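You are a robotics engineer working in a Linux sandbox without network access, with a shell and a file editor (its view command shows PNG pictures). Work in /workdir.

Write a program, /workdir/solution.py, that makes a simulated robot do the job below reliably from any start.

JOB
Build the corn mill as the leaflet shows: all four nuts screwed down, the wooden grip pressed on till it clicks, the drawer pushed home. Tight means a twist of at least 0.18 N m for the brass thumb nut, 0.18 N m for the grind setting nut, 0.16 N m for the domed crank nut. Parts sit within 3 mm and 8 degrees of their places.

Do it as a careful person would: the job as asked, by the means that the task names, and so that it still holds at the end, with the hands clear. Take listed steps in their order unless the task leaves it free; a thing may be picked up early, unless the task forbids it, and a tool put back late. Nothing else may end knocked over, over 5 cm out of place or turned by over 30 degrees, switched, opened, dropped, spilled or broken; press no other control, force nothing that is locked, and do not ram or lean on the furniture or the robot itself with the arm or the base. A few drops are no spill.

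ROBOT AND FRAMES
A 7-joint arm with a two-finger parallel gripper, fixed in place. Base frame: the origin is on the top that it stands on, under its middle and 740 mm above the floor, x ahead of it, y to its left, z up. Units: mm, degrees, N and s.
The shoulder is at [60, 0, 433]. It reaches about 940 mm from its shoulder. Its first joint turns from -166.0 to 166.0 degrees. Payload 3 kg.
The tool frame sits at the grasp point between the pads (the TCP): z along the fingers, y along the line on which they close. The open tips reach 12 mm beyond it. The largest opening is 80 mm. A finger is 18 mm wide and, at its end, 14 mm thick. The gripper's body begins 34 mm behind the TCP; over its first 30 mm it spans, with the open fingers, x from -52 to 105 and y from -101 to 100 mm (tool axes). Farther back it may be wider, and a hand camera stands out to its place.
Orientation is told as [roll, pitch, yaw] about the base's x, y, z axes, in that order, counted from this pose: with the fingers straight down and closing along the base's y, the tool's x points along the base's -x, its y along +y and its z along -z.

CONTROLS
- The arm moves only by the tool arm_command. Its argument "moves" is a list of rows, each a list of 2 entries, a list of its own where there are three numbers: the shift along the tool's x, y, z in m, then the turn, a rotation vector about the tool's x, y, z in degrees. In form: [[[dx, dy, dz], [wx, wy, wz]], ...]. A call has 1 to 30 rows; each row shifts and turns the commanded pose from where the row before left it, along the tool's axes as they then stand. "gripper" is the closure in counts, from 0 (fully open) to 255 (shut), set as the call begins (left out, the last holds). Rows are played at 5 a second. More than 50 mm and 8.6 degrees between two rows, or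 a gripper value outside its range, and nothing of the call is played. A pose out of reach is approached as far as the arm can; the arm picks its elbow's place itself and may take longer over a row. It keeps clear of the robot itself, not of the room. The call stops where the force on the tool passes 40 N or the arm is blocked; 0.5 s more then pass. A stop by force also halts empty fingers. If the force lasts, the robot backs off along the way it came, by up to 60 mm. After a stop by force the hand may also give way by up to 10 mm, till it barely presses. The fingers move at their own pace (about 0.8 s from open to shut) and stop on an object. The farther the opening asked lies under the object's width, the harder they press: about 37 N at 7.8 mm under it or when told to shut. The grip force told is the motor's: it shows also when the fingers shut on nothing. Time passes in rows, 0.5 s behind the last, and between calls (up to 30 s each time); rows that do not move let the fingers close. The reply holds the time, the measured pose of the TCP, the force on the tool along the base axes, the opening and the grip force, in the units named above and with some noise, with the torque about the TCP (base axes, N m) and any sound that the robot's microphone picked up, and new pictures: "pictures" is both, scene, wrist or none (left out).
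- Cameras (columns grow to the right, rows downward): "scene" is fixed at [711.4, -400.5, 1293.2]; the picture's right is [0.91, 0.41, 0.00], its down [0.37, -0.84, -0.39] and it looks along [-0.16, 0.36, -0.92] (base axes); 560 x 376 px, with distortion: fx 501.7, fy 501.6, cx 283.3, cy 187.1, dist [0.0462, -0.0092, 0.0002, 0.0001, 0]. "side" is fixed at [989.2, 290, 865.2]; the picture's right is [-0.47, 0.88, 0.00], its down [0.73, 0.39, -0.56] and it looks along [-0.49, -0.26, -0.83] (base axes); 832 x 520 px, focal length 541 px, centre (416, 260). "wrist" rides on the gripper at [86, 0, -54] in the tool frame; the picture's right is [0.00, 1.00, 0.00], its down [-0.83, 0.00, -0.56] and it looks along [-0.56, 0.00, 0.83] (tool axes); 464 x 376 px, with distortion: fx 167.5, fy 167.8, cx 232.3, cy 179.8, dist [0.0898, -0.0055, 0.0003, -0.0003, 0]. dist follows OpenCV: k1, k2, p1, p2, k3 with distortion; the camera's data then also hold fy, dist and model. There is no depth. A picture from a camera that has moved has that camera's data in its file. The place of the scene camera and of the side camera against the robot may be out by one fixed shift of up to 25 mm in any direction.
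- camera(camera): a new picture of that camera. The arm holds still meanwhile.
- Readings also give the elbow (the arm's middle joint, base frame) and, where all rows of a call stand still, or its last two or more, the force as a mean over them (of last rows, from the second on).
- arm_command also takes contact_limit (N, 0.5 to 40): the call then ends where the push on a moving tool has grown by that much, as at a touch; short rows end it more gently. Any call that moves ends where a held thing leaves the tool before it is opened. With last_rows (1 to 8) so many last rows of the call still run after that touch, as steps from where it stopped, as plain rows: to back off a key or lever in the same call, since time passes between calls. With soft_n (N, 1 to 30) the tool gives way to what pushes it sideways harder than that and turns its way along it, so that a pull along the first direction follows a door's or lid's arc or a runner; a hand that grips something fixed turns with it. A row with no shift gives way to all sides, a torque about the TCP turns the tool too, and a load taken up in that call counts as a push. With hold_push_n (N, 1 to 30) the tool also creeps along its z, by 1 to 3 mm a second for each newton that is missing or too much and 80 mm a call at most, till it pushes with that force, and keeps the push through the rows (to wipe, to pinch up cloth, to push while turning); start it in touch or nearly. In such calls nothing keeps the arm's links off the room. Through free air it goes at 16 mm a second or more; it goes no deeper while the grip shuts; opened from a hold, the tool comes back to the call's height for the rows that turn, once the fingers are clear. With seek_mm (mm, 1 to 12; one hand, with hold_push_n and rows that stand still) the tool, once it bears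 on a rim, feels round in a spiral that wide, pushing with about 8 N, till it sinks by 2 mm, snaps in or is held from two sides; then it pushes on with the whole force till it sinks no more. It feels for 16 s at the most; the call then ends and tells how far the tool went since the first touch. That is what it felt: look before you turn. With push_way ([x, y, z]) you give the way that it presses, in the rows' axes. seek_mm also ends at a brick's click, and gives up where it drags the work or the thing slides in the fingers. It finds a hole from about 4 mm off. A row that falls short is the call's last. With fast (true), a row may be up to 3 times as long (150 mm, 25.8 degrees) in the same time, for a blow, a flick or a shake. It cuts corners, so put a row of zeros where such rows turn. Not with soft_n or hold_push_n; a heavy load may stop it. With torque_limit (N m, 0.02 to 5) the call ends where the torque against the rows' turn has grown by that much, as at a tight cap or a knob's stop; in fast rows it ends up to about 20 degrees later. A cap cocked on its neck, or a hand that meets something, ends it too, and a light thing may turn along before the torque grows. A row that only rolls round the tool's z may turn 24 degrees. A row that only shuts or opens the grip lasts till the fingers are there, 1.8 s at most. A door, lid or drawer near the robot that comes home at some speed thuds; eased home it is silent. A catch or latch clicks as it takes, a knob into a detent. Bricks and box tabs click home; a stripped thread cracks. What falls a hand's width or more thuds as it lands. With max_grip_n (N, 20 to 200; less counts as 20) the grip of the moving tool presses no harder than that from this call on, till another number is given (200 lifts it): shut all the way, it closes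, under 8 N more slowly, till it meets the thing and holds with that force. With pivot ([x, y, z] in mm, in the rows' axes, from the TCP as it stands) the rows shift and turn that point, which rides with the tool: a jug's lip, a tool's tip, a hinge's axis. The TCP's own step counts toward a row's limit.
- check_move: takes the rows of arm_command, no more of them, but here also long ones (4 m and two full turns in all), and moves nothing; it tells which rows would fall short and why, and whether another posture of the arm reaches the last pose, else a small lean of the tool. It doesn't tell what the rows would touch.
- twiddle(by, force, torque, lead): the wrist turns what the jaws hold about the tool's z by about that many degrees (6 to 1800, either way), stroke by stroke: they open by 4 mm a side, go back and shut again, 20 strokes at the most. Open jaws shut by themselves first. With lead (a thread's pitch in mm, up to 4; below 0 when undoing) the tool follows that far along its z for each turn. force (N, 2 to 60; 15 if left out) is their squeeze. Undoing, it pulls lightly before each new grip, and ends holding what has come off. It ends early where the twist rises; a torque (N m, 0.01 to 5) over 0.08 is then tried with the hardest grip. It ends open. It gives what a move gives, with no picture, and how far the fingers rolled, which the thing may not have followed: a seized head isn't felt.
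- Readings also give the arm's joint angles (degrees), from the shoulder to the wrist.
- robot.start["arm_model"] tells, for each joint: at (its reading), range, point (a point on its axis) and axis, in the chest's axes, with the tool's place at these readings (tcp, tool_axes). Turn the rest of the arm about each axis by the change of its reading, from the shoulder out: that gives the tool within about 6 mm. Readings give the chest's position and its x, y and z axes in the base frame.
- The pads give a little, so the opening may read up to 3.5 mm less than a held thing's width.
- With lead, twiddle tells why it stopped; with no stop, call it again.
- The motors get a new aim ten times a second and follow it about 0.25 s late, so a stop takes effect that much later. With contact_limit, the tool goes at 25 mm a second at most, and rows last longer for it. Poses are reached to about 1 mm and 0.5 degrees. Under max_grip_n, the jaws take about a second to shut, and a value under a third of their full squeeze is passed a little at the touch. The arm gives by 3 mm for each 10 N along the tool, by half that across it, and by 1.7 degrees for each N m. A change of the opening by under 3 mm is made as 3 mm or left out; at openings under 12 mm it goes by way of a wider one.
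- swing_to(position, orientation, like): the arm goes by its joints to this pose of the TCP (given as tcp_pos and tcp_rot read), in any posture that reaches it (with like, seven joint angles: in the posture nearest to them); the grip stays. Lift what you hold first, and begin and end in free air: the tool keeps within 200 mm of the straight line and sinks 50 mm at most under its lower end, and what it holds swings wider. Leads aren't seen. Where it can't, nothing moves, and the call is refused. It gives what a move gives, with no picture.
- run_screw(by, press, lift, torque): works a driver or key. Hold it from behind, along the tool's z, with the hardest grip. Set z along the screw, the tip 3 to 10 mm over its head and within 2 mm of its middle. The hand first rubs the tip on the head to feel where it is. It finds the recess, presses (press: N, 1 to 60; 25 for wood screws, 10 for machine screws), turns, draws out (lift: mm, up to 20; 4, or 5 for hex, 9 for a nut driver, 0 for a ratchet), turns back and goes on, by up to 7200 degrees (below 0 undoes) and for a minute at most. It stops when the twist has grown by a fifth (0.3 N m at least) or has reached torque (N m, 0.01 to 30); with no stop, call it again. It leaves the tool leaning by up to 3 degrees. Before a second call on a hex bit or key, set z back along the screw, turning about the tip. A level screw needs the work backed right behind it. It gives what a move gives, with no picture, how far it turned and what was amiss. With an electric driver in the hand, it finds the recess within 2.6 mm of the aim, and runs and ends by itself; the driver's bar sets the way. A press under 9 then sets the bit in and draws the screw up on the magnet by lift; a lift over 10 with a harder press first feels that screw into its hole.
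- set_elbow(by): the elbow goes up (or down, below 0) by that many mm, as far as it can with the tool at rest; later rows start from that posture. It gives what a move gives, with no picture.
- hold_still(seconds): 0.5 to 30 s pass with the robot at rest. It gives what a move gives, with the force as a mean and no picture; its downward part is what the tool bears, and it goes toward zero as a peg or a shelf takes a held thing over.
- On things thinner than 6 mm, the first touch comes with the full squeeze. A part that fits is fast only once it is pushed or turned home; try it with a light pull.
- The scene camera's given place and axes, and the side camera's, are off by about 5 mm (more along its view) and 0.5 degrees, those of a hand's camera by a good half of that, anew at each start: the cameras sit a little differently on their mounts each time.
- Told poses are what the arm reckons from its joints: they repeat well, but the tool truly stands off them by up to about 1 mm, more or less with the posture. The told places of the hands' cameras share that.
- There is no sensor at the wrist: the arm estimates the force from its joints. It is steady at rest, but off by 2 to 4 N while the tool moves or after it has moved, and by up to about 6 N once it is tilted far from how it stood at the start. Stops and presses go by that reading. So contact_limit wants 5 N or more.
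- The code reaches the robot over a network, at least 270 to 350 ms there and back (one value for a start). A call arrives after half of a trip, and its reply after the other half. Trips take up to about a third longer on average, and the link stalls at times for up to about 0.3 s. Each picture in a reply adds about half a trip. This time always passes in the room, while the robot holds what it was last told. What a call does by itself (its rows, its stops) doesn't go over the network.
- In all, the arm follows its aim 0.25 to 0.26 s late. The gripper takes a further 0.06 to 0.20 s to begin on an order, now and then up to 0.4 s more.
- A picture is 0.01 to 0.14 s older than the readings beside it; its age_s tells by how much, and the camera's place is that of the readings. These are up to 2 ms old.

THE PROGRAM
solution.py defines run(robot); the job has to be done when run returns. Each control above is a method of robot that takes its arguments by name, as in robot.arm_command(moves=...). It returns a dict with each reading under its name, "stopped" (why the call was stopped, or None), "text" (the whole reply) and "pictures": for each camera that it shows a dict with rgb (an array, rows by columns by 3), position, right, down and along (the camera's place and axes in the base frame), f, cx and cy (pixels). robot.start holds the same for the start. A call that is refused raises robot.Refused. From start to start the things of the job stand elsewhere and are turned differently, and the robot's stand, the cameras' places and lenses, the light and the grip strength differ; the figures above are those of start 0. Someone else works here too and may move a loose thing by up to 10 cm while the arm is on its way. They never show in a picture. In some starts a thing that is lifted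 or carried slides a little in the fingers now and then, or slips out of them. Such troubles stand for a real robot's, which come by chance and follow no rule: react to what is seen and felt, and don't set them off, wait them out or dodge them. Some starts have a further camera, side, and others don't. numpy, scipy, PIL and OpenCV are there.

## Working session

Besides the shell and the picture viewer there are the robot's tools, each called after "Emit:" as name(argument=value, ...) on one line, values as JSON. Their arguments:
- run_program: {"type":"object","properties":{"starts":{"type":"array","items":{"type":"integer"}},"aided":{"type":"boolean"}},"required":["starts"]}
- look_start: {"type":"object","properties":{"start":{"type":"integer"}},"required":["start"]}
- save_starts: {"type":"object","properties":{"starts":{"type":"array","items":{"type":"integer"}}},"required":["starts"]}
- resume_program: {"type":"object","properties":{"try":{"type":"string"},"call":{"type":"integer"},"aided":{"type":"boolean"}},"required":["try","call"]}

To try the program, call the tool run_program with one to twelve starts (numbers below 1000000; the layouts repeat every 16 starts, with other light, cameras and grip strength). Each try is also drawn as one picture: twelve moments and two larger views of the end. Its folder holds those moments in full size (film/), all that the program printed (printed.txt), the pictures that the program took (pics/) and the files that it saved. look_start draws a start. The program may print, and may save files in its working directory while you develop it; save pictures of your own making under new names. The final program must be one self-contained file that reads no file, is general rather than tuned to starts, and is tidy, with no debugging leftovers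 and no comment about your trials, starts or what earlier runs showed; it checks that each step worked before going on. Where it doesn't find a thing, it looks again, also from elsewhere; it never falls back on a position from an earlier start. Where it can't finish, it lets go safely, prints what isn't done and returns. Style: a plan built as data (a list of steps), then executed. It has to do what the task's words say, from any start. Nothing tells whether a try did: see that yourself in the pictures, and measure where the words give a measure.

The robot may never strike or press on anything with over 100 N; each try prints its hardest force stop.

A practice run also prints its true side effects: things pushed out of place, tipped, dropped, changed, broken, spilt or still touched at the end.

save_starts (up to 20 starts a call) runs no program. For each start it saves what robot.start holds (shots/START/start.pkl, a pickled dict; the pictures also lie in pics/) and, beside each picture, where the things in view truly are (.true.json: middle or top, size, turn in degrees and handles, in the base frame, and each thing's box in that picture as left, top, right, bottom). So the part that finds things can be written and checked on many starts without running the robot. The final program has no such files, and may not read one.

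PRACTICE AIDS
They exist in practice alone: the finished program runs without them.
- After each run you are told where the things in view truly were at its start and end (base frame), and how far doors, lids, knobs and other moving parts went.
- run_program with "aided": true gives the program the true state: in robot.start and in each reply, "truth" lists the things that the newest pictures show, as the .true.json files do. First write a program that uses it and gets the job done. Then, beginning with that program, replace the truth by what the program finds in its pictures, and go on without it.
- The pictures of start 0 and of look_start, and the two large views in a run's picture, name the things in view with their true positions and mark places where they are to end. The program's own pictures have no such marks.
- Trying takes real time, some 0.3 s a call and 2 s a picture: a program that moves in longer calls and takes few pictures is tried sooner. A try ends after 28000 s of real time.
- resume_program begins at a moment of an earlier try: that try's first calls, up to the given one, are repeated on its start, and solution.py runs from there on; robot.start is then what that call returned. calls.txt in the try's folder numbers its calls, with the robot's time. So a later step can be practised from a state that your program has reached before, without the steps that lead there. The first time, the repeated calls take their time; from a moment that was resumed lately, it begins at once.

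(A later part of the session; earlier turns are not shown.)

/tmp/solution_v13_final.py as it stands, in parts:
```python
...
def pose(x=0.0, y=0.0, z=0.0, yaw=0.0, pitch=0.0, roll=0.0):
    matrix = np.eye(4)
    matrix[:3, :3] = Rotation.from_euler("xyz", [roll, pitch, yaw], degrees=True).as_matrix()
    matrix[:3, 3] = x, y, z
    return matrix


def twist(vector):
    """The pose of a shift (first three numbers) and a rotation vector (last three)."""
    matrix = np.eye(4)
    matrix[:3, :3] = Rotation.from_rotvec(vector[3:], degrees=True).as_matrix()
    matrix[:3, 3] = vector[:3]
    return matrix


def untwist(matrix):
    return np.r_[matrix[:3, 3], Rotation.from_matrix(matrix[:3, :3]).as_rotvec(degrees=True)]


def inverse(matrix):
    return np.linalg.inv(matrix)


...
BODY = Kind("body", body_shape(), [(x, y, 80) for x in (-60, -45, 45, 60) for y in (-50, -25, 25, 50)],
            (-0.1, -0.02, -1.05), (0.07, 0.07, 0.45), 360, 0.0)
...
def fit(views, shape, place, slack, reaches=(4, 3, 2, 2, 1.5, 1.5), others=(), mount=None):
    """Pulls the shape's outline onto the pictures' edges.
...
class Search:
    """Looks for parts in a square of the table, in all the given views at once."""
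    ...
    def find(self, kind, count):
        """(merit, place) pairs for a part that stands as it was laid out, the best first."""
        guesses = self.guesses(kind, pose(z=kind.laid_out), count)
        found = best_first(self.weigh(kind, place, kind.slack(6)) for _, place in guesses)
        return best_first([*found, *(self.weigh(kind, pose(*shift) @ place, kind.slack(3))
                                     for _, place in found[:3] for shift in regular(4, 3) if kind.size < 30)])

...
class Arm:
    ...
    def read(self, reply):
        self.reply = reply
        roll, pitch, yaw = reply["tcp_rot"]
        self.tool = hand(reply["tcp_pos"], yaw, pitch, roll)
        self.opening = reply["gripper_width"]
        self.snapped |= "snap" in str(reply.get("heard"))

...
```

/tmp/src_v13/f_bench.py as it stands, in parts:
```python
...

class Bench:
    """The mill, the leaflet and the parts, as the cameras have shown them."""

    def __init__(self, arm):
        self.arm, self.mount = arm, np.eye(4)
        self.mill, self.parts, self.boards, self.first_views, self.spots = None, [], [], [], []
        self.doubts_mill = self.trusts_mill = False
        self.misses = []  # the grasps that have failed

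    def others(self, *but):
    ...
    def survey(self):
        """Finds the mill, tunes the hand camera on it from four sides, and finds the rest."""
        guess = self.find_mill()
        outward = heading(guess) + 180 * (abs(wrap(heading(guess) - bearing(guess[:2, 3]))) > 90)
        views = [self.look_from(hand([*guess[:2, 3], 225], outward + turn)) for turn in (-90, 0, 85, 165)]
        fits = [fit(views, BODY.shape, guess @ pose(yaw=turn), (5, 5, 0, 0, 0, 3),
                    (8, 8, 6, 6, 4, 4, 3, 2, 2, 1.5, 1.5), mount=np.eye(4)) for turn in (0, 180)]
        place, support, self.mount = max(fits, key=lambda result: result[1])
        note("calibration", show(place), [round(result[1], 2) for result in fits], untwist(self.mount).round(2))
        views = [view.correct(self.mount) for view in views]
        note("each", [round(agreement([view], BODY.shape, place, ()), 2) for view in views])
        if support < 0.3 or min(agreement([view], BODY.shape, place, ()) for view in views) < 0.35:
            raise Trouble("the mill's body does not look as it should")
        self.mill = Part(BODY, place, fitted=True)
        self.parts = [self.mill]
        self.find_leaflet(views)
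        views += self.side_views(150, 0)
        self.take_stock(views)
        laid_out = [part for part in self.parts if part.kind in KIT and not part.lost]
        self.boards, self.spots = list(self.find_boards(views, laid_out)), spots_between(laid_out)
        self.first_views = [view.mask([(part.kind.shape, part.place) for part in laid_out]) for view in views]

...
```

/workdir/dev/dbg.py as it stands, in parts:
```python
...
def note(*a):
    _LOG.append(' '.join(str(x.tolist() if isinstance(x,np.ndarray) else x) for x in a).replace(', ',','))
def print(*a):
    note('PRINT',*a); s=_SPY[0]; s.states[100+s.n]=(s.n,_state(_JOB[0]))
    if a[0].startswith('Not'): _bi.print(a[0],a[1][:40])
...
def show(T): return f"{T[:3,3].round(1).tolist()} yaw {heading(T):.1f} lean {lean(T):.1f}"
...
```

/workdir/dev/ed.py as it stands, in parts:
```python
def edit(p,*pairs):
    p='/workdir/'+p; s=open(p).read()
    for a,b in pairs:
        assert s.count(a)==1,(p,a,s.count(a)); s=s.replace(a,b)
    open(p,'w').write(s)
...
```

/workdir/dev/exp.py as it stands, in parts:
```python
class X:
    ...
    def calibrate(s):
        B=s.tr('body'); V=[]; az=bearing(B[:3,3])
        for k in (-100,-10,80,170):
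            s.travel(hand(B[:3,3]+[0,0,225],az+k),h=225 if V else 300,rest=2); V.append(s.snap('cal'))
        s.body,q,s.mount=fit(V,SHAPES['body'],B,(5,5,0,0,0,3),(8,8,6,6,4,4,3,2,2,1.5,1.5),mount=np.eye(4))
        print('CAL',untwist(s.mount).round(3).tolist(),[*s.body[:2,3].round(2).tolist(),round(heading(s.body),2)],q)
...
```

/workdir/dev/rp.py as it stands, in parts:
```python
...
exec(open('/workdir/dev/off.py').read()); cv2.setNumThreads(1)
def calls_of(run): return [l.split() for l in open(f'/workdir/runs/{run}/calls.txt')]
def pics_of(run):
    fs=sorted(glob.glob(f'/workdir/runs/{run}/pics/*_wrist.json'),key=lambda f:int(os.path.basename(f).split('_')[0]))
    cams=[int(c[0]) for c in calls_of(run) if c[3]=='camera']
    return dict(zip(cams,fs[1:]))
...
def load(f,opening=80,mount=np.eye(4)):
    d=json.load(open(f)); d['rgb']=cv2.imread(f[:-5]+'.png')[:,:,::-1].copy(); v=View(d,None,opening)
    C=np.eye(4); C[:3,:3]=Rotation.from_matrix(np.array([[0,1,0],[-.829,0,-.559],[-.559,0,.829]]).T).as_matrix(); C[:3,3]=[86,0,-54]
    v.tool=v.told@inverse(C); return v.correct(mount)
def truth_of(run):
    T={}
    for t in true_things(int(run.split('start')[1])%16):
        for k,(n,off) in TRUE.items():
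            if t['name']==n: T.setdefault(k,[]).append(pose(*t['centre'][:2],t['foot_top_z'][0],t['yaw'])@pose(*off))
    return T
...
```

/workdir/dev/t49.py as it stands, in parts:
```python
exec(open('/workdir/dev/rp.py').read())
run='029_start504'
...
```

```bash
cd /workdir && cp /tmp/solution_v13_final.py solution.py; sed -n '/^== 6/,$p' runs/037_start610/log.txt | grep -v "camera" | cut -c1-190; echo; grep -n "calib\|sight mill" runs/037_start610/log.txt | cut -c1-170; echo ---611; grep -n -B12 -A6 "passed\|40 N" runs/037_start611/log.txt | cut -c1-200
```

```text
== 6 put the hopper on its studs cpu32
#115 check_move 
     > every row is in reach
#116 check_move 
     > every row is in reach
hold 144 0 7 [739.0,-61.0,57.0,52.0,0.0,0.0] 0.0 to [478.0,-69.0,161.0,58.0,0.0,0.0] [0.0,0.0,118.0] yaw 0.0 lean 0.0
#117 arm17 gripper=204 t280 p[421.9,-643.9,126.0] r[0.3,-0.1,-8.8] F[1.3,-0.8,-0.6] M-0.06 w16.2 g0.1 j7 -54 ez531
landed [0.0,0.8,-1.0] [-0.3,-0.1,-0.2]
sight hopper 0.7 [4.7,2.4,0.0,0.0,0.0,0.2] TRUE[3.4,-1.3,0.0] y-0 0.86
#119 arm3 gripper=204 t282 p[416.6,-643.2,89.0] r[0.1,0.3,-8.8] F[0.2,0.4,-0.1] M-0.1 w16.2 g0.1 j7 -54 ez508
landed [0.1,0.4,0.0] [-0.1,0.3,-0.0]
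sight hopper 0.7 [-0.1,0.2,0.0,0.0,0.0,0.2] TRUE[3.4,-1.1,0.0] y-0 0.88
#121 arm10 contact_limit=8 t286 p[415.9,-643.8,57.4] r[-0.1,-0.1,-8.8] F[1.3,-1.2,-0.3] M-0.03 w16.2 g0.0 j7 -54 ez484
#122 arm1 gripper=255 t287 p[415.8,-643.8,57.5] r[-0.1,-0.1,-8.8] F[1.1,-1.2,-0.1] M-0.05 w4.0 g22.8 j7 -54 ez485
held 4.0 [-0.5,-0.3,-0.6,-0.0,-0.1,0.2]
#123 arm5  t289 p[416.1,-644.0,74.8] r[-0.2,-0.2,-8.8] F[0.3,-0.6,-2.2] M-0.17 w4.0 g22.9 j7 -54 ez499
#124 arm5  t291 p[415.8,-643.5,127.3] r[-0.3,-0.2,-8.7] F[0.6,0.5,-3.0] M-0.04 w4.0 g23.0 j7 -54 ez536
#125 arm20  t296 p[226.9,-446.5,248.7] r[-0.1,-0.3,-11.7] F[0.4,-0.8,-2.0] M-0.17 w4.0 g23.3 j7 -59 ez738
in hand 0.75 [3.9,0.8,-0.9,-1.1,0.9,-4.3] TRUE[0.4,1.4,-1.2] y-4 TRUE[3.8,-0.6,-0.3] y-0
sight mill 0.75 0.87 [0.1,0.5,0.0,0.0,0.0,-0.0] TRUE[0.9,-0.5,0.0] y-1
aside -0.38
#127 arm4  t300 p[228.7,-447.4,249.2] r[-0.9,1.2,-7.2] F[0.8,-0.4,-1.5] M0.01 w4.0 g22.8 j7 -61 ez738
landed [0.3,0.7,0.5] [0.4,-0.0,0.1]
#128 arm30 contact_limit=6 t306 p[228.7,-447.3,189.8] r[-0.9,1.2,-7.2] F[0.7,-1.1,-2.0] M-0.19 w4.0 g22.8 j7 -62 ez716
#129 arm8 contact_limit=6 t309 p[229.1,-447.2,174.7] r[-0.9,1.2,-7.2] F[0.7,-1.1,-1.9] M0.05 w4.0 g23.0 j7 -63 ez709
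lower [0.0,-0.9,131.0] yaw -0.1 lean 0.4 TRUE[3.5,-0.6,-2.0] y0 tilt1
in hand 0.77 [0.3,0.4,-0.2,-0.0,-0.1,0.0] TRUE[3.5,-0.6,-2.0] y0 tilt1 TRUE[4.1,-0.5,-1.8] y0 tilt1
sight mill 0.51 0.65 [1.7,1.3,0.0,0.0,0.0,-0.0] TRUE[2.8,-0.8,0.0] y-1
aside -0.29
#131 arm2  t312 p[228.1,-448.0,174.9] r[-0.4,1.2,-6.8] F[0.6,-1.2,-1.7] M-0.07 w4.0 g23.3 j7 -64 ez709
landed [0.2,-0.1,0.1] [-0.2,0.1,-0.3]
#132 arm7 contact_limit=6 t314 p[227.8,-448.0,169.1] r[-0.8,1.0,-6.7] F[0.0,0.0,-1.0] M-0.16 w4.0 g23.2 j7 -64 ez706
     > stopped in row 6: the force on the tool changed by as much as was asked; the commanded pose now lies on the row's line,as far along as the tool got
lower [-0.4,0.1,125.1] yaw 0.4 lean 0.3 TRUE[4.8,-0.7,-0.1] y-0 tilt1
#133 arm2 contact_limit=15 t315 p[228.3,-447.9,174.3] r[-0.5,1.1,-6.7] F[0.1,0.1,-3.9] M-0.15 w4.0 g23.1 j7 -64 ez709
in hand 0.78 [-0.3,-0.3,0.6,-0.1,0.4,-0.1] TRUE[4.4,-0.0,-0.1] y-0 tilt1 TRUE[4.0,-0.1,-0.6] y-0 tilt1
sight mill 0.52 0.66 [0.6,0.5,0.0,0.0,0.0,-0.0] TRUE[2.6,-0.8,0.0] y-1
aside -0.3
#135 arm2  t317 p[227.4,-447.9,174.9] r[-0.4,1.6,-6.7] F[0.1,0.2,-3.6] M-0.11 w4.0 g23.2 j7 -63 ez709
landed [0.1,0.1,-0.1] [-0.0,0.1,-0.3]
#136 arm7 contact_limit=6 t319 p[227.6,-448.1,169.1] r[-0.7,1.3,-6.8] F[1.1,0.4,-1.1] M-0.01 w4.0 g22.5 j7 -64 ez706
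     > stopped in row 6: the force on the tool changed by as much as was asked; the commanded pose now lies on the row's line,as far along as the tool got
lower [-0.6,-0.1,125.6] yaw 0.2 lean 0.3 TRUE[4.0,-0.7,-0.6] y0 tilt1
#137 arm2 contact_limit=15 t320 p[227.7,-447.5,174.3] r[-0.6,1.5,-6.7] F[0.8,0.1,-2.9] M-0.17 w4.0 g22.9 j7 -63 ez709
in hand 0.77 [-0.6,0.1,-0.4,-0.3,0.5,-0.0] TRUE[3.9,-0.4,-1.7] y-0 tilt1 TRUE[3.5,0.0,-1.3] y-0 tilt1
sight mill 0.5 0.67 [0.4,0.4,0.0,0.0,0.0,-0.0] TRUE[2.7,-0.8,0.0] y-1
aside -0.29
#139 arm2  t323 p[226.3,-448.5,174.3] r[-0.5,2.0,-7.3] F[1.0,-0.1,-3.2] M-0.05 w4.0 g23.6 j7 -62 ez709
landed [-0.1,-0.1,-0.2] [0.1,-0.1,0.3]
#140 arm7 contact_limit=6 t325 p[226.4,-447.8,161.5] r[-0.5,2.0,-7.3] F[0.5,0.0,-1.9] M-0.16 w4.0 g23.1 j7 -63 ez702
lower [0.6,0.7,117.5] yaw -0.3 lean 0.1 TRUE[4.7,0.1,-1.5] y-0 tilt1
in hand 0.76 [0.1,-0.2,0.6,-0.1,-0.2,0.1] TRUE[4.7,-0.9,-1.5] y-0 tilt1 TRUE[4.6,-1.1,-2.1] y-1 tilt1
sight mill 0.46 0.63 [0.4,0.2,0.0,0.0,0.0,-0.0] TRUE[2.9,-0.8,0.0] y-1
aside -0.25
holes [[-82.6,0.7,117.9],[83.6,0.0,118.2]]
#142 arm1 gripper=201 t328 p[226.5,-448.0,161.8] r[-0.5,2.0,-7.3] F[0.6,0.4,0.6] M-0.08 w16.9 g0.0 j7 -63 ez702
#143 arm4  t329 p[229.0,-448.2,232.2] r[-0.5,2.0,-7.3] F[0.4,0.2,0.1] M-0.09 w16.9 g0.0 j7 -61 ez732
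landed [0.2,0.0,0.3] [-0.0,-0.0,-0.0]
#144 arm4 gripper=0 t331 p[147.9,-478.6,244.8] r[-0.1,0.0,-10.1] F[0.2,-0.9,1.0] M0.08 w79.9 g0.0 j7 -72 ez734
landed [-0.2,-0.1,-0.2] [0.1,-0.0,-0.1]
sight mill 0.69 0.65 [-1.2,-2.0,0.0,0.0,0.0,-0.0] TRUE[0.4,-1.5,0.0] y-1
aside -0.16
seat hopper 0.74 [0.1,-0.2,1.6,-0.7,0.8,-0.1] TRUE[1.9,-0.5,0.0] y-1 0.82
#146 arm3  t334 p[148.4,-478.7,294.8] r[-0.1,0.1,-10.0] F[0.1,0.0,-0.9] M-0.09 w79.9 g0.0 j7 -70 ez747
landed [0.5,-0.1,-0.2] [0.0,0.1,-0.1]
#147 arm3  t335 p[147.2,-478.9,354.6] r[-0.1,0.1,-10.1] F[0.6,-0.2,0.6] M-0.03 w79.9 g0.1 j7 -68 ez755
landed [-1.2,-0.2,-0.2] [-0.0,0.0,0.1]

18:calibration [217.5,-489.5,0.0] yaw 138.7 lean 0.0 [0.38,0.3] [-0.76,-1.67,0.22,-1.72,0.19,0.05]
68:sight mill 0.38 0.22 [0.7,-0.1,0.0,0.0,0.0,-0.0] TRUE[2.6,-2.8,0.0] y-1
76:sight mill 0.5 1.0 [-3.1,0.6,0.0,0.0,0.0,-0.0] TRUE[0.4,-0.0,0.0] y-1
101:sight mill 0.74 0.68 [-2.7,1.4,0.0,0.0,0.0,-0.1] TRUE[0.3,1.5,0.0] y-1
126:sight mill 0.64 0.71 [1.3,-0.6,0.0,0.0,0.0,-0.0] TRUE[1.4,-1.1,0.0] y-1
144:sight mill 0.55 0.67 [0.8,-0.7,0.0,0.0,0.0,-0.1] TRUE[1.3,-1.5,0.0] y-1
169:sight mill 0.78 0.71 [1.0,0.0,0.0,0.0,0.0,0.0] TRUE[2.0,-1.7,0.0] y-1
197:sight mill 0.52 0.64 [-1.5,0.5,0.0,0.0,0.0,-0.2] TRUE[0.8,-0.0,0.0] y-0
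222:sight mill 0.67 0.69 [-0.5,-0.6,0.0,0.0,0.0,0.0] TRUE[0.4,-0.7,0.0] y-1
241:sight mill 0.57 0.65 [-0.3,-0.6,0.0,0.0,0.0,0.5] TRUE[0.2,-1.0,0.0] y-1
266:sight mill 0.75 0.87 [0.1,0.5,0.0,0.0,0.0,-0.0] TRUE[0.9,-0.5,0.0] y-1
275:sight mill 0.51 0.65 [1.7,1.3,0.0,0.0,0.0,-0.0] TRUE[2.8,-0.8,0.0] y-1
285:sight mill 0.52 0.66 [0.6,0.5,0.0,0.0,0.0,-0.0] TRUE[2.6,-0.8,0.0] y-1
295:sight mill 0.5 0.67 [0.4,0.4,0.0,0.0,0.0,-0.0] TRUE[2.7,-0.8,0.0] y-1
303:sight mill 0.46 0.63 [0.4,0.2,0.0,0.0,0.0,-0.0] TRUE[2.9,-0.8,0.0] y-1
312:sight mill 0.69 0.65 [-1.2,-2.0,0.0,0.0,0.0,-0.0] TRUE[0.4,-1.5,0.0] y-1
---611
130-#61 arm18  t161 p[205.1,-480.9,219.7] r[0.6,-0.4,-18.1] F[1.0,1.3,0.8] M0.15 w16.0 g29.7 j7 -73 ez713
131-#62 camera camera=wrist
132-in hand 0.53 [0.1,0.4,-1.1,-0.0,-0.0,0.0] TRUE[1.7,-0.2,-0.4] tilt1 TRUE[1.6,-0.6,0.7] tilt1
133-sight mill 0.54 0.6 [0.2,-0.8,0.0,0.0,0.0,-0.0] TRUE[0.3,1.1,0.0] y-0
134-aside -0.24
135-#63 arm2  t163 p[206.1,-479.8,219.7] r[0.2,-0.4,-17.6] F[0.7,1.0,0.6] M0.18 w16.0 g30.3 j7 -73 ez713
136-landed [-0.5,0.4,0.0] [0.1,-0.1,-0.1]
137-#64 arm29 contact_limit=6 t168 p[205.9,-480.0,189.2] r[0.2,-0.4,-17.6] F[1.2,0.9,-0.2] M-0.04 w16.0 g29.6 j7 -77 ez698
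138-     > stopped in row 18: the force on the tool changed by as much as was asked; the commanded pose now lies on the row's line,as far along as the tool got
139-lower [0.5,0.4,173.8] yaw -119.9 lean 0.1 TRUE[1.9,-0.4,1.2]
140-#65 arm3 hold_push_n=7 seek_mm=3 push_way=[0.01,-0.0,1.0] t172 p[206.1,-478.2,158.3] r[0.1,-0.5,-17.6] F[0.5,0.2,-0.6] M0.05 w16.0 g29.0 j7 -81 ez682
141-     > the tool went since the first touch: [-0.5,1.7,-23.5]
142:     > stopped in row 3: the force on the tool passed its limit at 43 N (the readings are from after the stop); the commanded pose is now the measured one
143-#66 arm1 contact_limit=6 t173 p[206.0,-478.2,158.3] r[0.2,-0.4,-17.6] F[0.8,0.0,-0.5] M0.06 w16.0 g30.6 j7 -81 ez682
144-lower [1.8,-0.9,142.9] yaw -119.9 lean 0.1 TRUE[0.8,-0.2,1.1]
145-#67 arm1 gripper=163 t174 p[206.1,-478.2,158.3] r[0.2,-0.4,-17.6] F[0.9,-0.1,-0.4] M0.06 w28.9 g0.0 j7 -81 ez682
146-#68 arm4  t176 p[205.1,-478.1,228.5] r[0.1,-0.4,-17.6] F[0.7,0.5,-0.4] M0.0 w28.9 g0.0 j7 -71 ez719
147-landed [-0.4,0.0,0.2] [0.0,0.1,0.0]
148-#69 arm3 gripper=0 t178 p[139.9,-458.1,244.9] r[0.0,-0.2,-17.6] F[1.7,-0.6,0.1] M0.22 w79.9 g0.0 j7 -71 ez738
```

```bash
cd /workdir && grep -h -A1 "^calibration" runs/03[2357]*/log.txt | grep -v "^--" | paste - - | cut -c1-170; cat src/d_fit.py; cat dev/off.py; sed -n 1,22p runs/037_start610/log.txt | cut -c1-170
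```

```text
calibration [529.1,-90.6,0.0] yaw -165.4 lean 0.0 [0.67,0.63] [-1.43,-0.41,2.19,0.1,-0.06,-0.01]	each [0.7,0.69,0.7,0.7]
calibration [603.8,-93.3,0.0] yaw -168.9 lean 0.0 [0.58,0.54] [-0.13,-3.03,2.12,-0.51,-0.04,-0.04]	each [0.68,0.67,0.66,0.66]
calibration [261.6,-454.7,0.0] yaw 119.4 lean 0.0 [0.71,0.66] [1.11,-1.67,-1.14,-0.36,0.08,-0.05]	each [0.71,0.7,0.73,0.68]
calibration [577.4,-121.9,0.0] yaw -164.2 lean 0.0 [0.66,0.62] [-2.32,1.14,1.9,-0.29,-0.11,0.01]	each [0.7,0.69,0.73,0.69]
calibration [219.1,-491.1,0.0] yaw 138.2 lean 0.0 [0.64,0.59] [0.27,0.73,-4.43,-0.59,0.11,0.02]	each [0.69,0.69,0.71,0.69]
calibration [207.2,-478.7,0.0] yaw 132.3 lean 0.0 [0.62,0.57] [0.72,-1.63,-7.2,-0.18,0.04,-0.04]	each [0.66,0.67,0.7,0.7]
calibration [575.9,-127.1,0.0] yaw -174.8 lean 0.0 [0.56,0.52] [-2.78,-2.21,-1.31,-0.24,0.14,0.18]	each [0.65,0.66,0.65,0.65]
calibration [588.9,-150.5,0.0] yaw -177.8 lean 0.0 [0.61,0.58] [-0.88,1.45,-1.48,-0.36,0.26,-0.02]	each [0.66,0.63,0.64,0.66]
calibration [529.0,-90.6,0.0] yaw -165.3 lean 0.0 [0.65,0.62] [-1.37,-0.49,2.27,0.07,-0.08,-0.1]	each [0.7,0.68,0.71,0.69]
calibration [604.1,-93.3,0.0] yaw -168.9 lean 0.0 [0.58,0.55] [-0.28,-3.06,2.13,-0.53,0.02,-0.05]	each [0.69,0.67,0.67,0.67]
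calibration [595.5,-131.4,0.0] yaw 176.7 lean 0.0 [0.66,0.61] [2.63,-1.55,-1.03,-0.27,0.27,0.09]	each [0.7,0.67,0.69,0.67]
calibration [259.6,-524.3,0.0] yaw 146.7 lean 0.0 [0.66,0.62] [-1.1,-0.86,2.44,-0.17,-0.18,0.11]	each [0.66,0.67,0.7,0.69]
calibration [554.4,-109.1,0.0] yaw -179.9 lean 0.0 [0.56,0.52] [1.27,-0.44,2.02,-0.49,-0.05,-0.13]	each [0.62,0.61,0.67,0.65]
calibration [574.2,-212.5,0.0] yaw -175.0 lean 0.0 [0.53,0.48] [0.19,-1.38,-0.89,-0.38,0.15,0.08]	each [0.65,0.64,0.67,0.62]
calibration [219.0,-491.0,0.0] yaw 138.2 lean 0.0 [0.65,0.59] [0.09,0.78,-4.43,-0.58,0.16,-0.01]	each [0.68,0.69,0.72,0.69]
calibration [207.3,-478.8,0.0] yaw 132.2 lean 0.0 [0.63,0.57] [0.72,-1.07,-7.0,-0.05,0.04,0.03]	each [0.67,0.67,0.72,0.68]
calibration [575.8,-127.2,0.0] yaw -174.8 lean 0.0 [0.56,0.52] [-2.77,-2.04,-1.3,-0.22,0.14,0.18]	each [0.65,0.64,0.65,0.64]
calibration [574.5,-129.8,0.0] yaw -177.4 lean 0.0 [0.64,0.59] [2.82,-1.05,0.44,-0.41,0.1,0.05]	each [0.7,0.71,0.68,0.67]
calibration [583.6,-117.5,0.0] yaw -174.6 lean 0.0 [0.61,0.57] [0.04,-0.83,2.76,-0.34,0.06,0.14]	each [0.67,0.66,0.71,0.67]
calibration [583.3,-121.6,0.0] yaw -171.3 lean 0.0 [0.68,0.63] [2.21,-0.72,-5.1,-0.02,0.26,0.18]	each [0.71,0.7,0.69,0.7]
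calibration [217.5,-489.5,0.0] yaw 138.7 lean 0.0 [0.38,0.3] [-0.76,-1.67,0.22,-1.72,0.19,0.05]	each [0.5,0.67,0.53,0.49]
calibration [207.1,-479.2,0.0] yaw 132.4 lean 0.0 [0.56,0.5] [2.71,0.59,-5.57,-0.67,-0.09,-0.17]	each [0.61,0.61,0.64,0.62]


# ---------------------------------------------------------------- fitting outlines to pictures

def fit(views, shape, place, slack, reaches=(4, 3, 2, 2, 1.5, 1.5), others=(), mount=None):
    """Pulls the shape's outline onto the pictures' edges.

    slack gives, for the shape's three shifts and three turns, how far each may be off (0 holds it).
    With a mount, the hand camera's seat is fitted too. Returns the place, the share of the outline
    that lies on edges, and the mount."""
    slack = np.r_[slack, np.zeros(6) if mount is None else (4, 4, 4, 0.6, 0.6, 0.6)]
    free = np.flatnonzero(slack)
    nudges = [twist(np.eye(6)[index % 6] * 1e-3) for index in free]
    start, moved, support = (place, mount), np.zeros(12), 0.0
    for reach in reaches:
        slopes, offsets, clarity = [], [], []
        for view in views:
            if mount is not None:
                view.correct(mount)
            points, pixels, normals = view.outline(shape, place, others)
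            if len(points) < 8:
                continue
            seen = inverse(view.camera) @ place
            shifted = [seen @ nudge if index < 6 else inverse(nudge) @ seen for index, nudge in zip(free, nudges)]
            slopes.append(np.array([((view.pixels(apply(matrix, points)) - pixels) * normals).sum(axis=1) * 1e3
                                    for matrix in shifted]).T)
            offset, clear = view.find_edges(pixels, normals, reach)
            offsets.append(offset)
            clarity.append(clear)
        if not slopes:
            return place, 0.0, mount
        slopes, offsets, clarity = np.vstack(slopes), np.hstack(offsets), np.hstack(clarity)
        step, stiffness = np.zeros(len(free)), 1.0 / slack[free] ** 2
        for _ in range(5):
            weight = clarity / (1 + ((offsets - slopes @ step) / (0.35 * reach)) ** 2) ** 2
            step = np.linalg.solve(slopes.T @ (slopes * weight[:, None]) + np.diag(stiffness),
                                   slopes.T @ (weight * offsets) - stiffness * moved[free])
        moved[free] += step
        place = start[0] @ twist(moved[:6])
        mount = None if mount is None else start[1] @ twist(moved[6:])
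        support = float(np.mean(clarity * (np.abs(offsets - slopes @ step) < 0.8)))
    return place, support, mount


def agreement(views, shape, place, others):
    """How well the edges run along the shape's outline: about 0 by chance, and 1 where it is out of sight."""
    cosines = []
    for view in views:
        _, pixels, normals = view.outline(shape, place, others)
        columns, rows = np.int32(pixels.round()).T
        cosines.extend((edge_field(view.logs, 0.06, 1.0)[rows, columns] * (normals @ (1, -1j)) ** 2).real)
    return float(np.mean(cosines)) if len(cosines) > 20 else 1.0


def shows_better_aside(view, shape, place, others):
    """Whether the outline agrees better with the edges when it is slid along its x or its y axis."""
    points, _, normals = view.outline(shape, place, others)
    shifts = np.array([way * axis for way in np.arange(-105, 106, 1.5) for axis in np.eye(3)[:2]])
    rows, columns, shown = view.cells(apply(inverse(view.camera) @ place, points + shifts[:, None]))
    cosines = (edge_field(view.logs, 0.06, 1.0)[rows, columns] * (normals @ (1, -1j)) ** 2).real * shown
    scores, is_aside = cosines.sum(axis=1) / (len(points) + 50), np.abs(shifts).max(axis=1) > 7
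    note("aside", round(scores[is_aside].max() - scores[~is_aside].max(), 2))
    return scores[is_aside].max() > scores[~is_aside].max() + 0.035


def hunt(views, shape, starts, slack, others=(), rounds=3):
    """The best fit from the starts, begun anew close by for as long as that betters it, as (support, place)."""
    best = -1.0, None
    for _ in range(rounds + 1):
        place, support, _ = max((fit(views, shape, start, slack, others=others) for start in starts),
                                key=lambda result: result[1])
        if support < best[0] + 0.015:
            break
        best = support, place
        starts = [place @ twist(sign * step) for step in np.diag(slack) if step.any() for sign in (-1, 1)]
    return best


def fits_along(views, shape, place, direction, slack, others=()):
    """The fits at the place and some way off it in that direction, less those that are clearly worse than the best."""
    beyond = [pose(*direction * way) @ place for way in (4, 8, 12, 16)]
    fits = [hunt(views, shape, [place], slack, others), hunt(views, shape, [place], slack / 8, others, 0),
            hunt(views, shape, beyond, slack, others)]
    return [(support, place) for support, place in fits if all(support + 0.07 > other for other, _ in fits)]
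import sys,glob,time,json,pickle; sys.path.insert(0,'/workdir/dev')
import cv2,numpy as np
exec(''.join(open(f).read() for f in sorted(glob.glob('/workdir/src/*.py')))+open('/workdir/dev/dbg.py').read())
import builtins; print=builtins.print
from util import stack,overlay
def toolpose(rep): r,p,y=rep['tcp_rot']; return hand(rep['tcp_pos'],y,p,r)
def views_of(run,want=None):
    L=pickle.load(open(f'/workdir/runs/{run}/log.pkl','rb')); out=[]; last=None
    for i,(t,r) in enumerate(L):
        if 'tcp_pos' in r: last=r
        if r.get('pictures') and 'wrist' in r['pictures'] and last and t!='start' and (want is None or want(i,t)): v=View(r['pictures']['wrist'],toolpose(last),last['gripper_width']); v.tag=t; v.i=i; v.truth=r.get('truth'); out.append(v)
    return out
def states_of(run): return pickle.load(open(f'/workdir/runs/{run}/states.pkl','rb'))
def true_things(s):
    T={}
    for f in glob.glob(f'/workdir/shots/{s}/pics/*.true.json'):
        for t in json.load(open(f))['things']: T[(t['name'],tuple(t['centre']))]=dict(t,n=0)
    return list(T.values())
KINDS={k.name:k for k in (*KIT,BODY,LEAFLET)}
STARTS=[0,1,2,3,5,7,9,10,11,12,14,15]
def flush():
    print('\n'.join(_LOG)); _LOG.clear()
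== 0 find the mill and its parts cpu0
#1 arm14 gripper=0 t5 p[229.2,-492.6,320.0] r[0.2,-0.2,-71.0] F[-0.1,-0.1,0.4] M0.03 w79.9 g0.0 j7 -1 ez743
landed [-0.2,-0.2,0.0] [-0.2,-0.2,-0.0]
#2 camera camera=wrist
mill [np.float64(0.56),np.float64(0.44),np.float64(0.19),np.float64(0.14)]
#3 arm10 gripper=0 t9 p[216.1,-483.5,225.1] r[-0.5,-0.2,-131.3] F[0.4,-0.1,0.8] M-0.02 w79.9 g0.0 j7 56 ez721
landed [-0.8,0.8,0.1] [0.5,-0.2,0.2]
#4 camera camera=wrist
#5 arm14 gripper=0 t13 p[217.5,-484.5,224.9] r[0.1,-0.3,-41.1] F[0.5,-0.8,0.2] M-0.07 w79.9 g0.1 j7 -31 ez721
landed [0.6,-0.2,-0.1] [-0.1,-0.3,-0.0]
#6 camera camera=wrist
#7 arm13 gripper=0 t17 p[216.8,-484.2,224.9] r[0.2,-0.2,44.1] F[0.5,0.3,0.8] M0.17 w79.9 g0.1 j7 -112 ez720
landed [-0.1,0.1,-0.1] [-0.2,-0.2,-0.2]
#8 camera camera=wrist
#9 arm12 gripper=0 t21 p[216.3,-484.4,224.9] r[0.1,0.1,123.8] F[0.5,-0.3,-0.4] M-0.03 w79.9 g0.1 j7 -187 ez718
landed [-0.6,-0.1,-0.1] [-0.1,0.1,0.1]
#10 camera camera=wrist
calibration [217.5,-489.5,0.0] yaw 138.7 lean 0.0 [0.38,0.3] [-0.76,-1.67,0.22,-1.72,0.19,0.05]
each [0.5,0.67,0.53,0.49]
leaflet 0.34 [-27.3,113.6,0.0] yaw -6.0 lean 0.0
#11 arm5 gripper=0 t25 p[111.6,-382.1,230.3] r[0.0,0.3,97.5] F[0.3,-0.5,0.2] M-0.08 w79.9 g0.0 j7 -182 ez753
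landed [0.2,0.9,0.3] [-0.0,0.3,0.1]
```

```bash
cd /workdir && nproc && cat > dev/t60.py <<'E'
exec(open('/workdir/dev/rp.py').read())
from multiprocessing import Pool
R=(8,8,6,6,4,4,3,2,2,1.5,1.5)
def one(run):
    P=pics_of(run); ns=list(P)
    if ns[:5]!=[2,4,6,8,10]: return run,'odd',ns[:6]
    T=truth_of(run)['body'][0]
    guess=Search([load(P[2])],T[:2,3],250,3.0).find(BODY,count=4)[0][1]
    views=[load(P[n]) for n in ns[1:5]]
    t=time.process_time()
    f=lambda g,m=np.eye(4): fit(views,BODY.shape,g,(5,5,0,0,0,3),R,mount=m)
    base=[f(guess@pose(yaw=a)) for a in (0,180)]; b=max(base,key=lambda r:r[1]); t=time.process_time()-t
    again=f(b[0])
    sh=[f(b[0]@pose(x,y)) for x,y in ((4,0),(-4,0),(0,4),(0,-4))]
    mo=[f(b[0],twist([0,0,0,x,y,0])) for x,y in ((.8,0),(-.8,0),(0,.8),(0,-.8))]
    best=max([b,again]+sh+mo,key=lambda r:r[1])
    r=lambda L:[round(x[1]*100) for x in L]
    return f"{run} guess {np.round(untwist(inverse(T)@guess)[[0,1,5]]).astype(int).tolist()} base {r(base)} again {r([again])} sh {r(sh)} mo {r(mo)} dm {np.abs(untwist(inverse(b[2])@best[2])).round(1).tolist()} t{t:.1f}"
runs=sorted(os.path.basename(p) for p in glob.glob('/workdir/runs/*') if os.path.exists(p+'/calls.txt') and len(glob.glob(p+'/pics/*_wrist.json'))>9 and os.path.basename(p)[:3] in sys.argv[1].split(','))
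with Pool(4) as p:
    for x in p.imap(one,runs): print(x,flush=True)
E
python3 dev/t60.py 036,037,031
```

```text
2
031_start512 guess [2, -3, 0] base [68, 65] again [68] sh [68, 68, 68, 68] mo [68, 68, 68, 68] dm [0.0, 0.0, 0.0, 0.0, 0.0, 0.0] t0.8
031_start513 guess [0, -4, 0] base [62, 57] again [62] sh [62, 62, 62, 62] mo [62, 62, 62, 62] dm [0.0, 0.1, 0.0, 0.0, 0.0, 0.0] t0.8
031_start514 guess [1, 1, 0] base [61, 56] again [61] sh [61, 61, 61, 61] mo [61, 61, 61, 61] dm [0.0, 0.0, 0.0, 0.0, 0.0, 0.0] t0.8
031_start515 guess [1, 1, 1] base [62, 56] again [62] sh [62, 62, 62, 62] mo [62, 62, 62, 62] dm [0.0, 0.0, 0.0, 0.0, 0.0, 0.0] t0.7
031_start516 guess [0, -1, 0] base [63, 59] again [63] sh [63, 63, 63, 63] mo [63, 63, 63, 63] dm [0.0, 0.0, 0.0, 0.0, 0.0, 0.0] t0.8
031_start517 guess [-1, 2, 0] base [55, 50] again [55] sh [55, 55, 55, 55] mo [55, 55, 55, 55] dm [0.0, 0.0, 0.0, 0.0, 0.0, 0.0] t0.8
031_start518 guess [1, -2, 0] base [60, 56] again [60] sh [60, 60, 60, 60] mo [60, 60, 60, 60] dm [0.7, 0.0, 0.0, 0.0, 0.2, 0.3] t0.8
031_start519 guess [5, 2, 0] base [62, 57] again [62] sh [62, 62, 62, 62] mo [62, 62, 62, 62] dm [0.0, 0.1, 0.0, 0.0, 0.0, 0.0] t0.8
031_start520 guess [-2, 3, 1] base [69, 63] again [69] sh [69, 69, 69, 68] mo [68, 69, 68, 69] dm [0.0, 0.1, 0.0, 0.0, 0.0, 0.0] t0.8
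031_start521 guess [2, -4, 0] base [48, 46] again [49] sh [48, 48, 48, 48] mo [48, 48, 48, 48] dm [0.0, 0.0, 0.0, 0.0, 0.0, 0.0] t0.8
('031_start522', 'odd', [6, 8, 10, 12, 14, 16])
031_start523 guess [2, 0, 0] base [70, 64] again [70] sh [70, 70, 70, 70] mo [70, 70, 70, 70] dm [0.0, 0.0, 0.0, 0.0, 0.0, 0.0] t0.7
036_start604 guess [4, -3, 180] base [54, 58] again [58] sh [58, 58, 58, 58] mo [58, 58, 58, 58] dm [0.0, 0.0, 0.0, 0.0, 0.0, 0.0] t0.8
036_start605 guess [-1, -2, 0] base [65, 60] again [64] sh [64, 65, 64, 65] mo [65, 65, 65, 64] dm [0.0, 0.0, 0.0, 0.0, 0.0, 0.0] t0.7
036_start606 guess [5, -3, 180] base [62, 64] again [64] sh [64, 64, 64, 64] mo [64, 64, 64, 64] dm [0.6, 0.0, 0.0, 0.0, 0.2, 0.3] t0.7
036_start607 guess [4, 0, 0] base [60, 54] again [60] sh [60, 60, 60, 60] mo [60, 60, 60, 60] dm [0.0, 0.0, 0.0, 0.0, 0.0, 0.0] t0.7
036_start608 guess [3, 0, 0] base [64, 58] again [64] sh [64, 64, 64, 64] mo [64, 64, 64, 64] dm [0.6, 0.0, 0.0, 0.0, 0.2, 0.3] t0.7
036_start609 guess [2, 1, 0] base [66, 60] again [66] sh [66, 66, 66, 66] mo [66, 66, 66, 66] dm [0.6, 0.0, 0.0, 0.0, 0.2, 0.3] t0.7
036_start610 guess [7, -4, 1] base [34, 32] again [67] sh [38, 67, 67, 37] mo [29, 67, 67, 67] dm [2.4, 7.3, 0.1, 1.0, 0.4, 0.2] t0.7
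('036_start611', 'odd', [2, 8, 10, 12, 14, 16])
036_start612 guess [-1, 2, 0] base [58, 52] again [58] sh [58, 58, 58, 58] mo [58, 58, 58, 58] dm [0.7, 0.0, 0.0, 0.0, 0.3, 0.3] t0.7
036_start613 guess [2, -2, 0] base [58, 55] again [58] sh [58, 58, 58, 58] mo [58, 58, 58, 58] dm [0.0, 0.0, 0.0, 0.0, 0.0, 0.0] t0.7
036_start614 guess [-2, -1, 0] base [62, 59] again [62] sh [62, 62, 62, 63] mo [63, 62, 63, 62] dm [0.0, 0.1, 0.0, 0.0, 0.0, 0.0] t0.7
036_start615 guess [0, 2, 0] base [65, 60] again [65] sh [65, 65, 65, 65] mo [65, 65, 65, 65] dm [0.0, 0.1, 0.0, 0.0, 0.0, 0.0] t0.7
037_start610 guess [7, -4, 1] base [37, 31] again [68] sh [68, 67, 67, 67] mo [28, 67, 68, 67] dm [0.3, 6.8, 1.9, 1.4, 0.1, 0.0] t0.7
('037_start611', 'odd', [2, 8, 10, 12, 14, 16])
```

```bash
cd /workdir && python3 - <<'E'
import sys; sys.path.insert(0,'dev')
from ed import edit
edit('src/f_bench.py',
('''        fits = [fit(views, BODY.shape, guess @ pose(yaw=turn), (5, 5, 0, 0, 0, 3),
                    (8, 8, 6, 6, 4, 4, 3, 2, 2, 1.5, 1.5), mount=np.eye(4)) for turn in (0, 180)]
        place, support, self.mount = max(fits, key=lambda result: result[1])
        note("calibration", show(place), [round(result[1], 2) for result in fits], untwist(self.mount).round(2))
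''','''        place, support, self.mount = calibrate(views, guess)
        note("calibration", show(place), round(support, 2), untwist(self.mount).round(2))
'''),
('''class Bench:
''','''def calibrate(views, place):
    """Fits the mill and the hand camera's seat together, from several beginnings; returns what fit does."""
    fits, reaches = [], (8, 8, 6, 6, 4, 4, 3, 2, 2, 1.5, 1.5)
    for way in (5, 3):
        fits += [fit(views, BODY.shape, place @ pose(x, y, 0, turn), (5, 5, 0, 0, 0, 3), reaches, mount=np.eye(4))
                 for x, y in ((0, 0), (way, 0), (-way, 0), (0, way), (0, -way)) for turn in (0, 180)]
        place, support, mount = max(fits, key=lambda result: result[1])
    return place, support, mount


class Bench:
'''))
E
python3 dev/cams.py 036_start611 0 800 | cut -c1-130 | head -120; sed -n 1,60p runs/037_start611/log.txt | grep -v "^landed\|camera" | cut -c1-150
```

```text
1:arm 6.0 
[2 6.4s pic 003 [183, -410, 373]] 3:arm 2.1 4:arm 2.5 5:set 1.2 6:swi 3.0 7:arm 4.3 
[8 19.9s pic 011 [271, -420, 279]] 9:arm 3.9 
[10 24.2s pic 013 [146, -413, 278]] 11:arm 3.8 
[12 28.4s pic 016 [136, -530, 277]] 13:arm 3.4 
[14 32.3s pic 018 [245, -555, 278]] 15:arm 3.4 
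[16 36.1s pic 021 [126, -447, 283]] 17:arm 1.9 
[18 38.5s pic 023 [221, -375, 283]] 19:arm 6.1 
[20 45.0s pic 026 [343, -442, 283]] 21:arm 2.0 
[22 47.5s pic 028 [281, -504, 283]] 23:che 26.1 24:che 0.4 25:arm 5.6 
[26 80.0s pic 034 [617, -554, 170]] 27:arm 1.8 
[28 82.2s pic 036 [617, -558, 131]] 29:arm 3.2 30:arm 1.3 31:arm 1.8 32:arm 2.0 33:arm 5.1 
[34 96.0s pic 045 [396, -252, 159]] 35:arm 2.4 36:arm 1.4 
[37 100.2s pic 048 [371, -276, 115]] 38:arm 2.5 39:arm 7.0 40:arm 1.3 41:arm 1.7 42:arm 3.2 43:arm 8.0 44:arm 1.4 45:arm 3.4 46:ar
[51 144.9s pic 068 [388, -353, 298]] 52:che 2.8 53:che 0.5 54:arm 6.6 
[55 155.2s pic 073 [122, -223, 144]] 56:arm 1.9 
[57 157.5s pic 075 [120, -223, 107]] 58:arm 1.8 59:arm 3.7 60:arm 2.8 61:arm 2.2 
[62 168.4s pic 081 [86, -379, 299]] 63:arm 1.8 64:arm 1.9 65:set 1.2 66:swi 3.1 67:arm 5.6 
[68 182.3s pic 089 [242, -195, 123]] 69:arm 4.4 
[70 187.1s pic 091 [110, -248, 124]] 71:arm 4.3 
[72 191.8s pic 093 [204, -353, 124]] 73:arm 22.1 74:arm 7.0 75:arm 1.5 
[76 222.8s pic 099 [271, -420, 279]] 77:arm 3.9 
[78 227.1s pic 102 [146, -414, 278]] 79:arm 3.7 
[80 231.2s pic 104 [135, -530, 277]] 81:arm 3.6 
[82 235.1s pic 106 [244, -555, 278]] 83:arm 1.9 84:arm 5.1 85:set 1.4 86:swi 3.0 87:arm 4.8 
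[88 251.7s pic 113 [126, -446, 284]] 89:arm 1.9 
[90 254.0s pic 115 [221, -375, 283]] 91:arm 6.1 
[92 260.5s pic 118 [343, -443, 283]] 93:arm 1.9 
[94 262.8s pic 120 [281, -504, 283]] 95:arm 11.2 
[96 274.4s pic 123 [244, -195, 122]] 97:arm 4.3 
[98 279.1s pic 125 [111, -247, 122]] 99:arm 4.3 
[100 283.9s pic 127 [206, -353, 122]] 101:arm 7.6 102:arm 5.3 
[103 297.1s pic 131 [-209, -260, 121]] 104:arm 1.3 
[105 298.9s pic 133 [-209, -260, 121]] 106:arm 1.3 
[107 300.6s pic 135 [-209, -260, 121]] 108:arm 5.7 
[109 306.8s pic 137 [-209, -260, 121]] 110:arm 1.3 
[111 308.5s pic 140 [-209, -260, 121]] 112:arm 1.3 
[113 310.2s pic 142 [-209, -260, 121]] 114:che 6.3 115:che 0.4 116:che 0.4 117:che 0.4 118:che 0.4 119:che 0.4 120:che 0.4 121:che
[133 330.3s pic 163 [-113, -230, 176]] 134:arm 2.1 135:arm 3.7 136:arm 2.2 137:arm 4.3 
[138 343.0s pic 169 [50, -486, 297]] 139:arm 5.7 
[140 349.1s pic 171 [-210, -262, 124]] 141:arm 4.3 
[142 353.7s pic 173 [-144, -132, 126]] 143:arm 4.3 
[144 358.4s pic 175 [-46, -235, 125]] 145:arm 17.7 146:arm 3.8 
[147 380.2s pic 179 [271, -421, 279]] 148:arm 3.9 
[149 384.5s pic 181 [146, -413, 278]] 150:arm 3.7 
[151 388.7s pic 183 [135, -530, 277]] 152:arm 3.6 
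[153 392.7s pic 185 [244, -555, 278]] 154:arm 2.1 
[155 395.2s pic 187 [125, -446, 283]] 156:arm 2.1 
[157 397.8s pic 190 [222, -375, 283]] 158:arm 6.2 
[159 404.3s pic 192 [343, -443, 284]] 160:arm 2.2 
[161 406.9s pic 194 [280, -504, 283]] 162:arm 13.2 
[163 420.6s pic 197 [244, -194, 122]] 164:arm 4.3 
[165 425.3s pic 199 [112, -246, 122]] 166:arm 4.3 
[167 430.0s pic 201 [206, -353, 121]] 168:arm 9.2 169:arm 3.1 
[170 442.7s pic 205 [284, -506, 226]] 171:arm 4.3 
[172 447.4s pic 207 [189, -399, 227]] 173:arm 4.3 
[174 452.1s pic 209 [320, -347, 227]] 175:arm 7.7 176:arm 4.4 
[177 464.6s pic 212 [539, -498, 119]] 178:arm 4.3 
[179 469.3s pic 215 [420, -573, 119]] 180:arm 4.4 
[181 474.1s pic 217 [533, -661, 119]] 182:arm 8.7 183:arm 3.7 
[184 487.0s pic 220 [172, -583, 272]] 185:arm 4.3 
[186 491.8s pic 222 [105, -459, 273]] 187:arm 4.3 
[188 496.4s pic 225 [246, -437, 272]] 189:arm 6.7 190:arm 6.5 
[191 510.0s pic 228 [91, -460, 282]] 192:arm 1.8 
[193 512.3s pic 230 [184, -400, 283]] 194:arm 6.1 
[195 518.8s pic 232 [383, -408, 283]] 196:arm 1.9 
[197 521.1s pic 234 [321, -479, 283]] 198:arm 8.6 
[199 530.1s pic 237 [305, -148, 116]] 200:arm 4.3 
[201 534.9s pic 239 [193, -237, 116]] 202:arm 4.3 
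[203 539.6s pic 241 [313, -313, 117]] 204:arm 9.1 205:arm 3.4 
[206 552.5s pic 244 [248, -322, 122]] 207:arm 4.3 
[208 557.2s pic 246 [140, -229, 122]] 209:arm 4.3 
[210 561.9s pic 249 [262, -159, 122]] 211:arm 8.1 212:arm 4.2 
[213 574.6s pic 252 [356, -530, 206]] 214:arm 4.3 
[215 579.3s pic 254 [220, -571, 207]] 216:arm 4.4 
[217 584.1s pic 256 [304, -686, 206]] 218:arm 7.4 219:arm 4.9 
[220 596.7s pic 260 [251, -320, 123]] 221:arm 4.3 
[222 601.6s pic 262 [141, -229, 122]] 223:arm 4.3 
[224 606.3s pic 264 [264, -158, 122]] 225:arm 8.8 226:arm 3.4 
[227 618.9s pic 267 [245, -196, 122]] 228:arm 4.3 
[229 623.6s pic 270 [111, -248, 123]] 230:arm 4.3 
[231 628.3s pic 272 [205, -355, 123]] 232:che 5.9 233:che 0.4 234:arm 7.1 235:arm 2.2 
[236 644.4s pic 277 [130, -210, 143]] 237:arm 1.8 
[238 646.6s pic 279 [130, -211, 106]] 239:arm 11.6 240:arm 1.3 241:arm 1.9 242:arm 1.9 243:arm 3.9 244:arm 1.7 245:arm 4.2 246:set
[249 679.8s pic 291 [126, -453, 274]] 250:arm 1.8 251:arm 6.9 252:arm 1.4 253:arm 1.7 254:arm 1.5 
[255 693.4s pic 298 [57, -432, 297]] 256:arm 6.2 
[257 700.0s pic 300 [202, -567, 227]] 258:arm 4.4 
[259 704.8s pic 302 [127, -446, 227]] 260:arm 4.3 
[261 709.5s pic 304 [268, -416, 227]] 262:che 1.7 263:che 0.4 264:arm 7.0 265:arm 4.1 
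[266 723.1s pic 309 [507, -519, 182]] 267:arm 2.0 
[268 725.5s pic 311 [506, -547, 153]] 269:arm 3.0 270:arm 2.1 271:arm 1.8 272:arm 1.9 273:arm 5.6 
[274 740.3s pic 318 [187, -498, 330]] 275:arm 1.9 276:arm 6.9 277:arm 7.0 278:arm 3.3 279:arm 1.2 280:arm 1.3 281:arm 1.7 282:arm 
[284 769.5s pic 328 [81, -575, 298]] 285:che 1.7 286:che 0.5 287:arm 4.7 
[288 776.9s pic 333 [36, -304, 184]] 289:arm 1.7 
[290 779.0s pic 335 [37, -302, 145]] 291:arm 3.1 292:arm 1.6 293:arm 1.7 294:arm 1.9 295:arm 3.9 
[296 791.7s pic 341 [125, -452, 314]] 297:arm 2.0 
== 0 find the mill and its parts cpu0
#1 arm15 gripper=0 t6 p[206.8,-493.9,320.6] r[0.2,0.1,-73.5] F[1.6,1.0,0.1] M0.16 w79.9 g0.1 j7 -10 ez740
mill [np.float64(0.35),np.float64(0.23),np.float64(0.16),np.float64(0.13)]
#3 arm2  t8 p[207.1,-493.8,320.6] r[0.2,0.0,-73.4] F[1.6,1.0,0.2] M0.14 w79.9 g0.1 j7 -10 ez740
#4 arm7  t10 p[214.3,-517.2,380.3] r[-0.1,0.2,-28.4] F[1.2,1.0,-1.0] M0.08 w79.9 g0.1 j7 -49 ez745
#5 set0 by=120 t12 p[214.3,-517.2,380.1] r[-0.1,0.2,-28.5] F[1.1,1.0,-0.9] M0.08 w79.9 g0.1 j7 -48 ez745
     > out of reach,approached as far as the arm can: row 1
#6 swi0 position=[213.85,-517.62,380.0] orientation=[0.0,0.0,-28.45] like=[-73.45,0.0,0.0,125.0,0.0,35.0,-45.0] t15 p[214.3,-517.2,379.8] r[0.2,0.1,-2
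#7 arm16 gripper=0 t19 p[203.8,-478.2,225.3] r[0.0,-0.4,-137.7] F[0.8,0.0,0.6] M0.24 w79.9 g0.1 j7 58 ez723
#9 arm13 gripper=0 t23 p[204.9,-478.2,224.7] r[0.1,-0.2,-47.8] F[0.1,0.3,-0.1] M0.21 w79.9 g0.0 j7 -29 ez723
#11 arm13 gripper=0 t27 p[205.1,-477.7,224.5] r[0.1,0.1,37.1] F[0.8,0.0,-0.1] M0.25 w79.9 g0.1 j7 -110 ez724
#13 arm12 gripper=0 t31 p[204.1,-477.3,225.2] r[-0.2,0.1,117.3] F[1.2,1.0,0.7] M0.11 w79.9 g0.1 j7 -187 ez724
calibration [207.1,-479.2,0.0] yaw 132.4 lean 0.0 [0.56,0.5] [2.71,0.59,-5.57,-0.67,-0.09,-0.17]
each [0.61,0.61,0.64,0.62]
leaflet 0.4 [-70.9,103.0,0.0] yaw 2.6 lean 0.0
#15 arm5 gripper=0 t35 p[113.6,-361.3,230.6] r[-0.2,0.0,98.1] F[1.5,-0.5,1.0] M0.13 w79.9 g0.1 j7 -181 ez756
#17 arm4 gripper=0 t38 p[186.4,-294.8,229.9] r[0.4,-0.1,113.4] F[1.6,0.4,-0.9] M0.1 w79.9 g0.1 j7 -185 ez759
#19 arm25 gripper=0 t44 p[390.6,-514.7,230.1] r[0.4,0.1,-57.0] F[-0.5,1.1,-0.2] M0.18 w79.9 g0.1 j7 2 ez679
#21 arm4 gripper=0 t46 p[315.7,-583.1,230.3] r[0.0,-0.2,-66.7] F[1.2,1.2,-0.9] M0.18 w79.9 g0.0 j7 2 ez666
found hopper 0.42 TRUE[-0.9,0.5,0.0] y-1
found drawer 0.47 TRUE[-1.0,0.4,0.0] y-0
found cone burr 0.58 TRUE[1.1,0.3,0.0]
found ring burr 0.35 TRUE[0.2,0.4,0.0] y-0
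found grind nut 0.5 TRUE[0.6,1.0,0.0]
found wooden grip 0.57 TRUE[1.1,-0.4,0.0]
found thumb nut 0.55 TRUE[0.7,0.2,0.0]
found spring 0.51 TRUE[0.6,0.9,0.0]
found domed nut 0.35 TRUE[5.1,-1.3,0.0]
found crank 0.27 TRUE[1.6,1.5,0.0] y1
found thumb nut 0.25 TRUE[1.4,-0.7,0.0]
board 0.96 [121.9,-241.3,0.0] yaw 133.6 lean 0.0
board 0.92 [466.2,-639.6,0.0] yaw 119.3 lean 0.0
== 1 slide the drawer in cpu23
#23 check_move 
     > every row is in reach
#24 check_move 
     > every row is in reach
hold 17 0 27 [783.0,-51.0,47.0,-99.0,-1.0,-8.0] -8 to [429.0,-64.0,51.0,-74.0,0.0,0.0] [0.0,-115.0,12.0] yaw 0.0 lean 0.0
#25 arm23 gripper=201 t72 p[543.8,-601.4,115.7] r[8.0,-0.2,-150.4] F[0.8,0.5,-0.3] M0.13 w17.3 g0.1 j7 98 ez507
```

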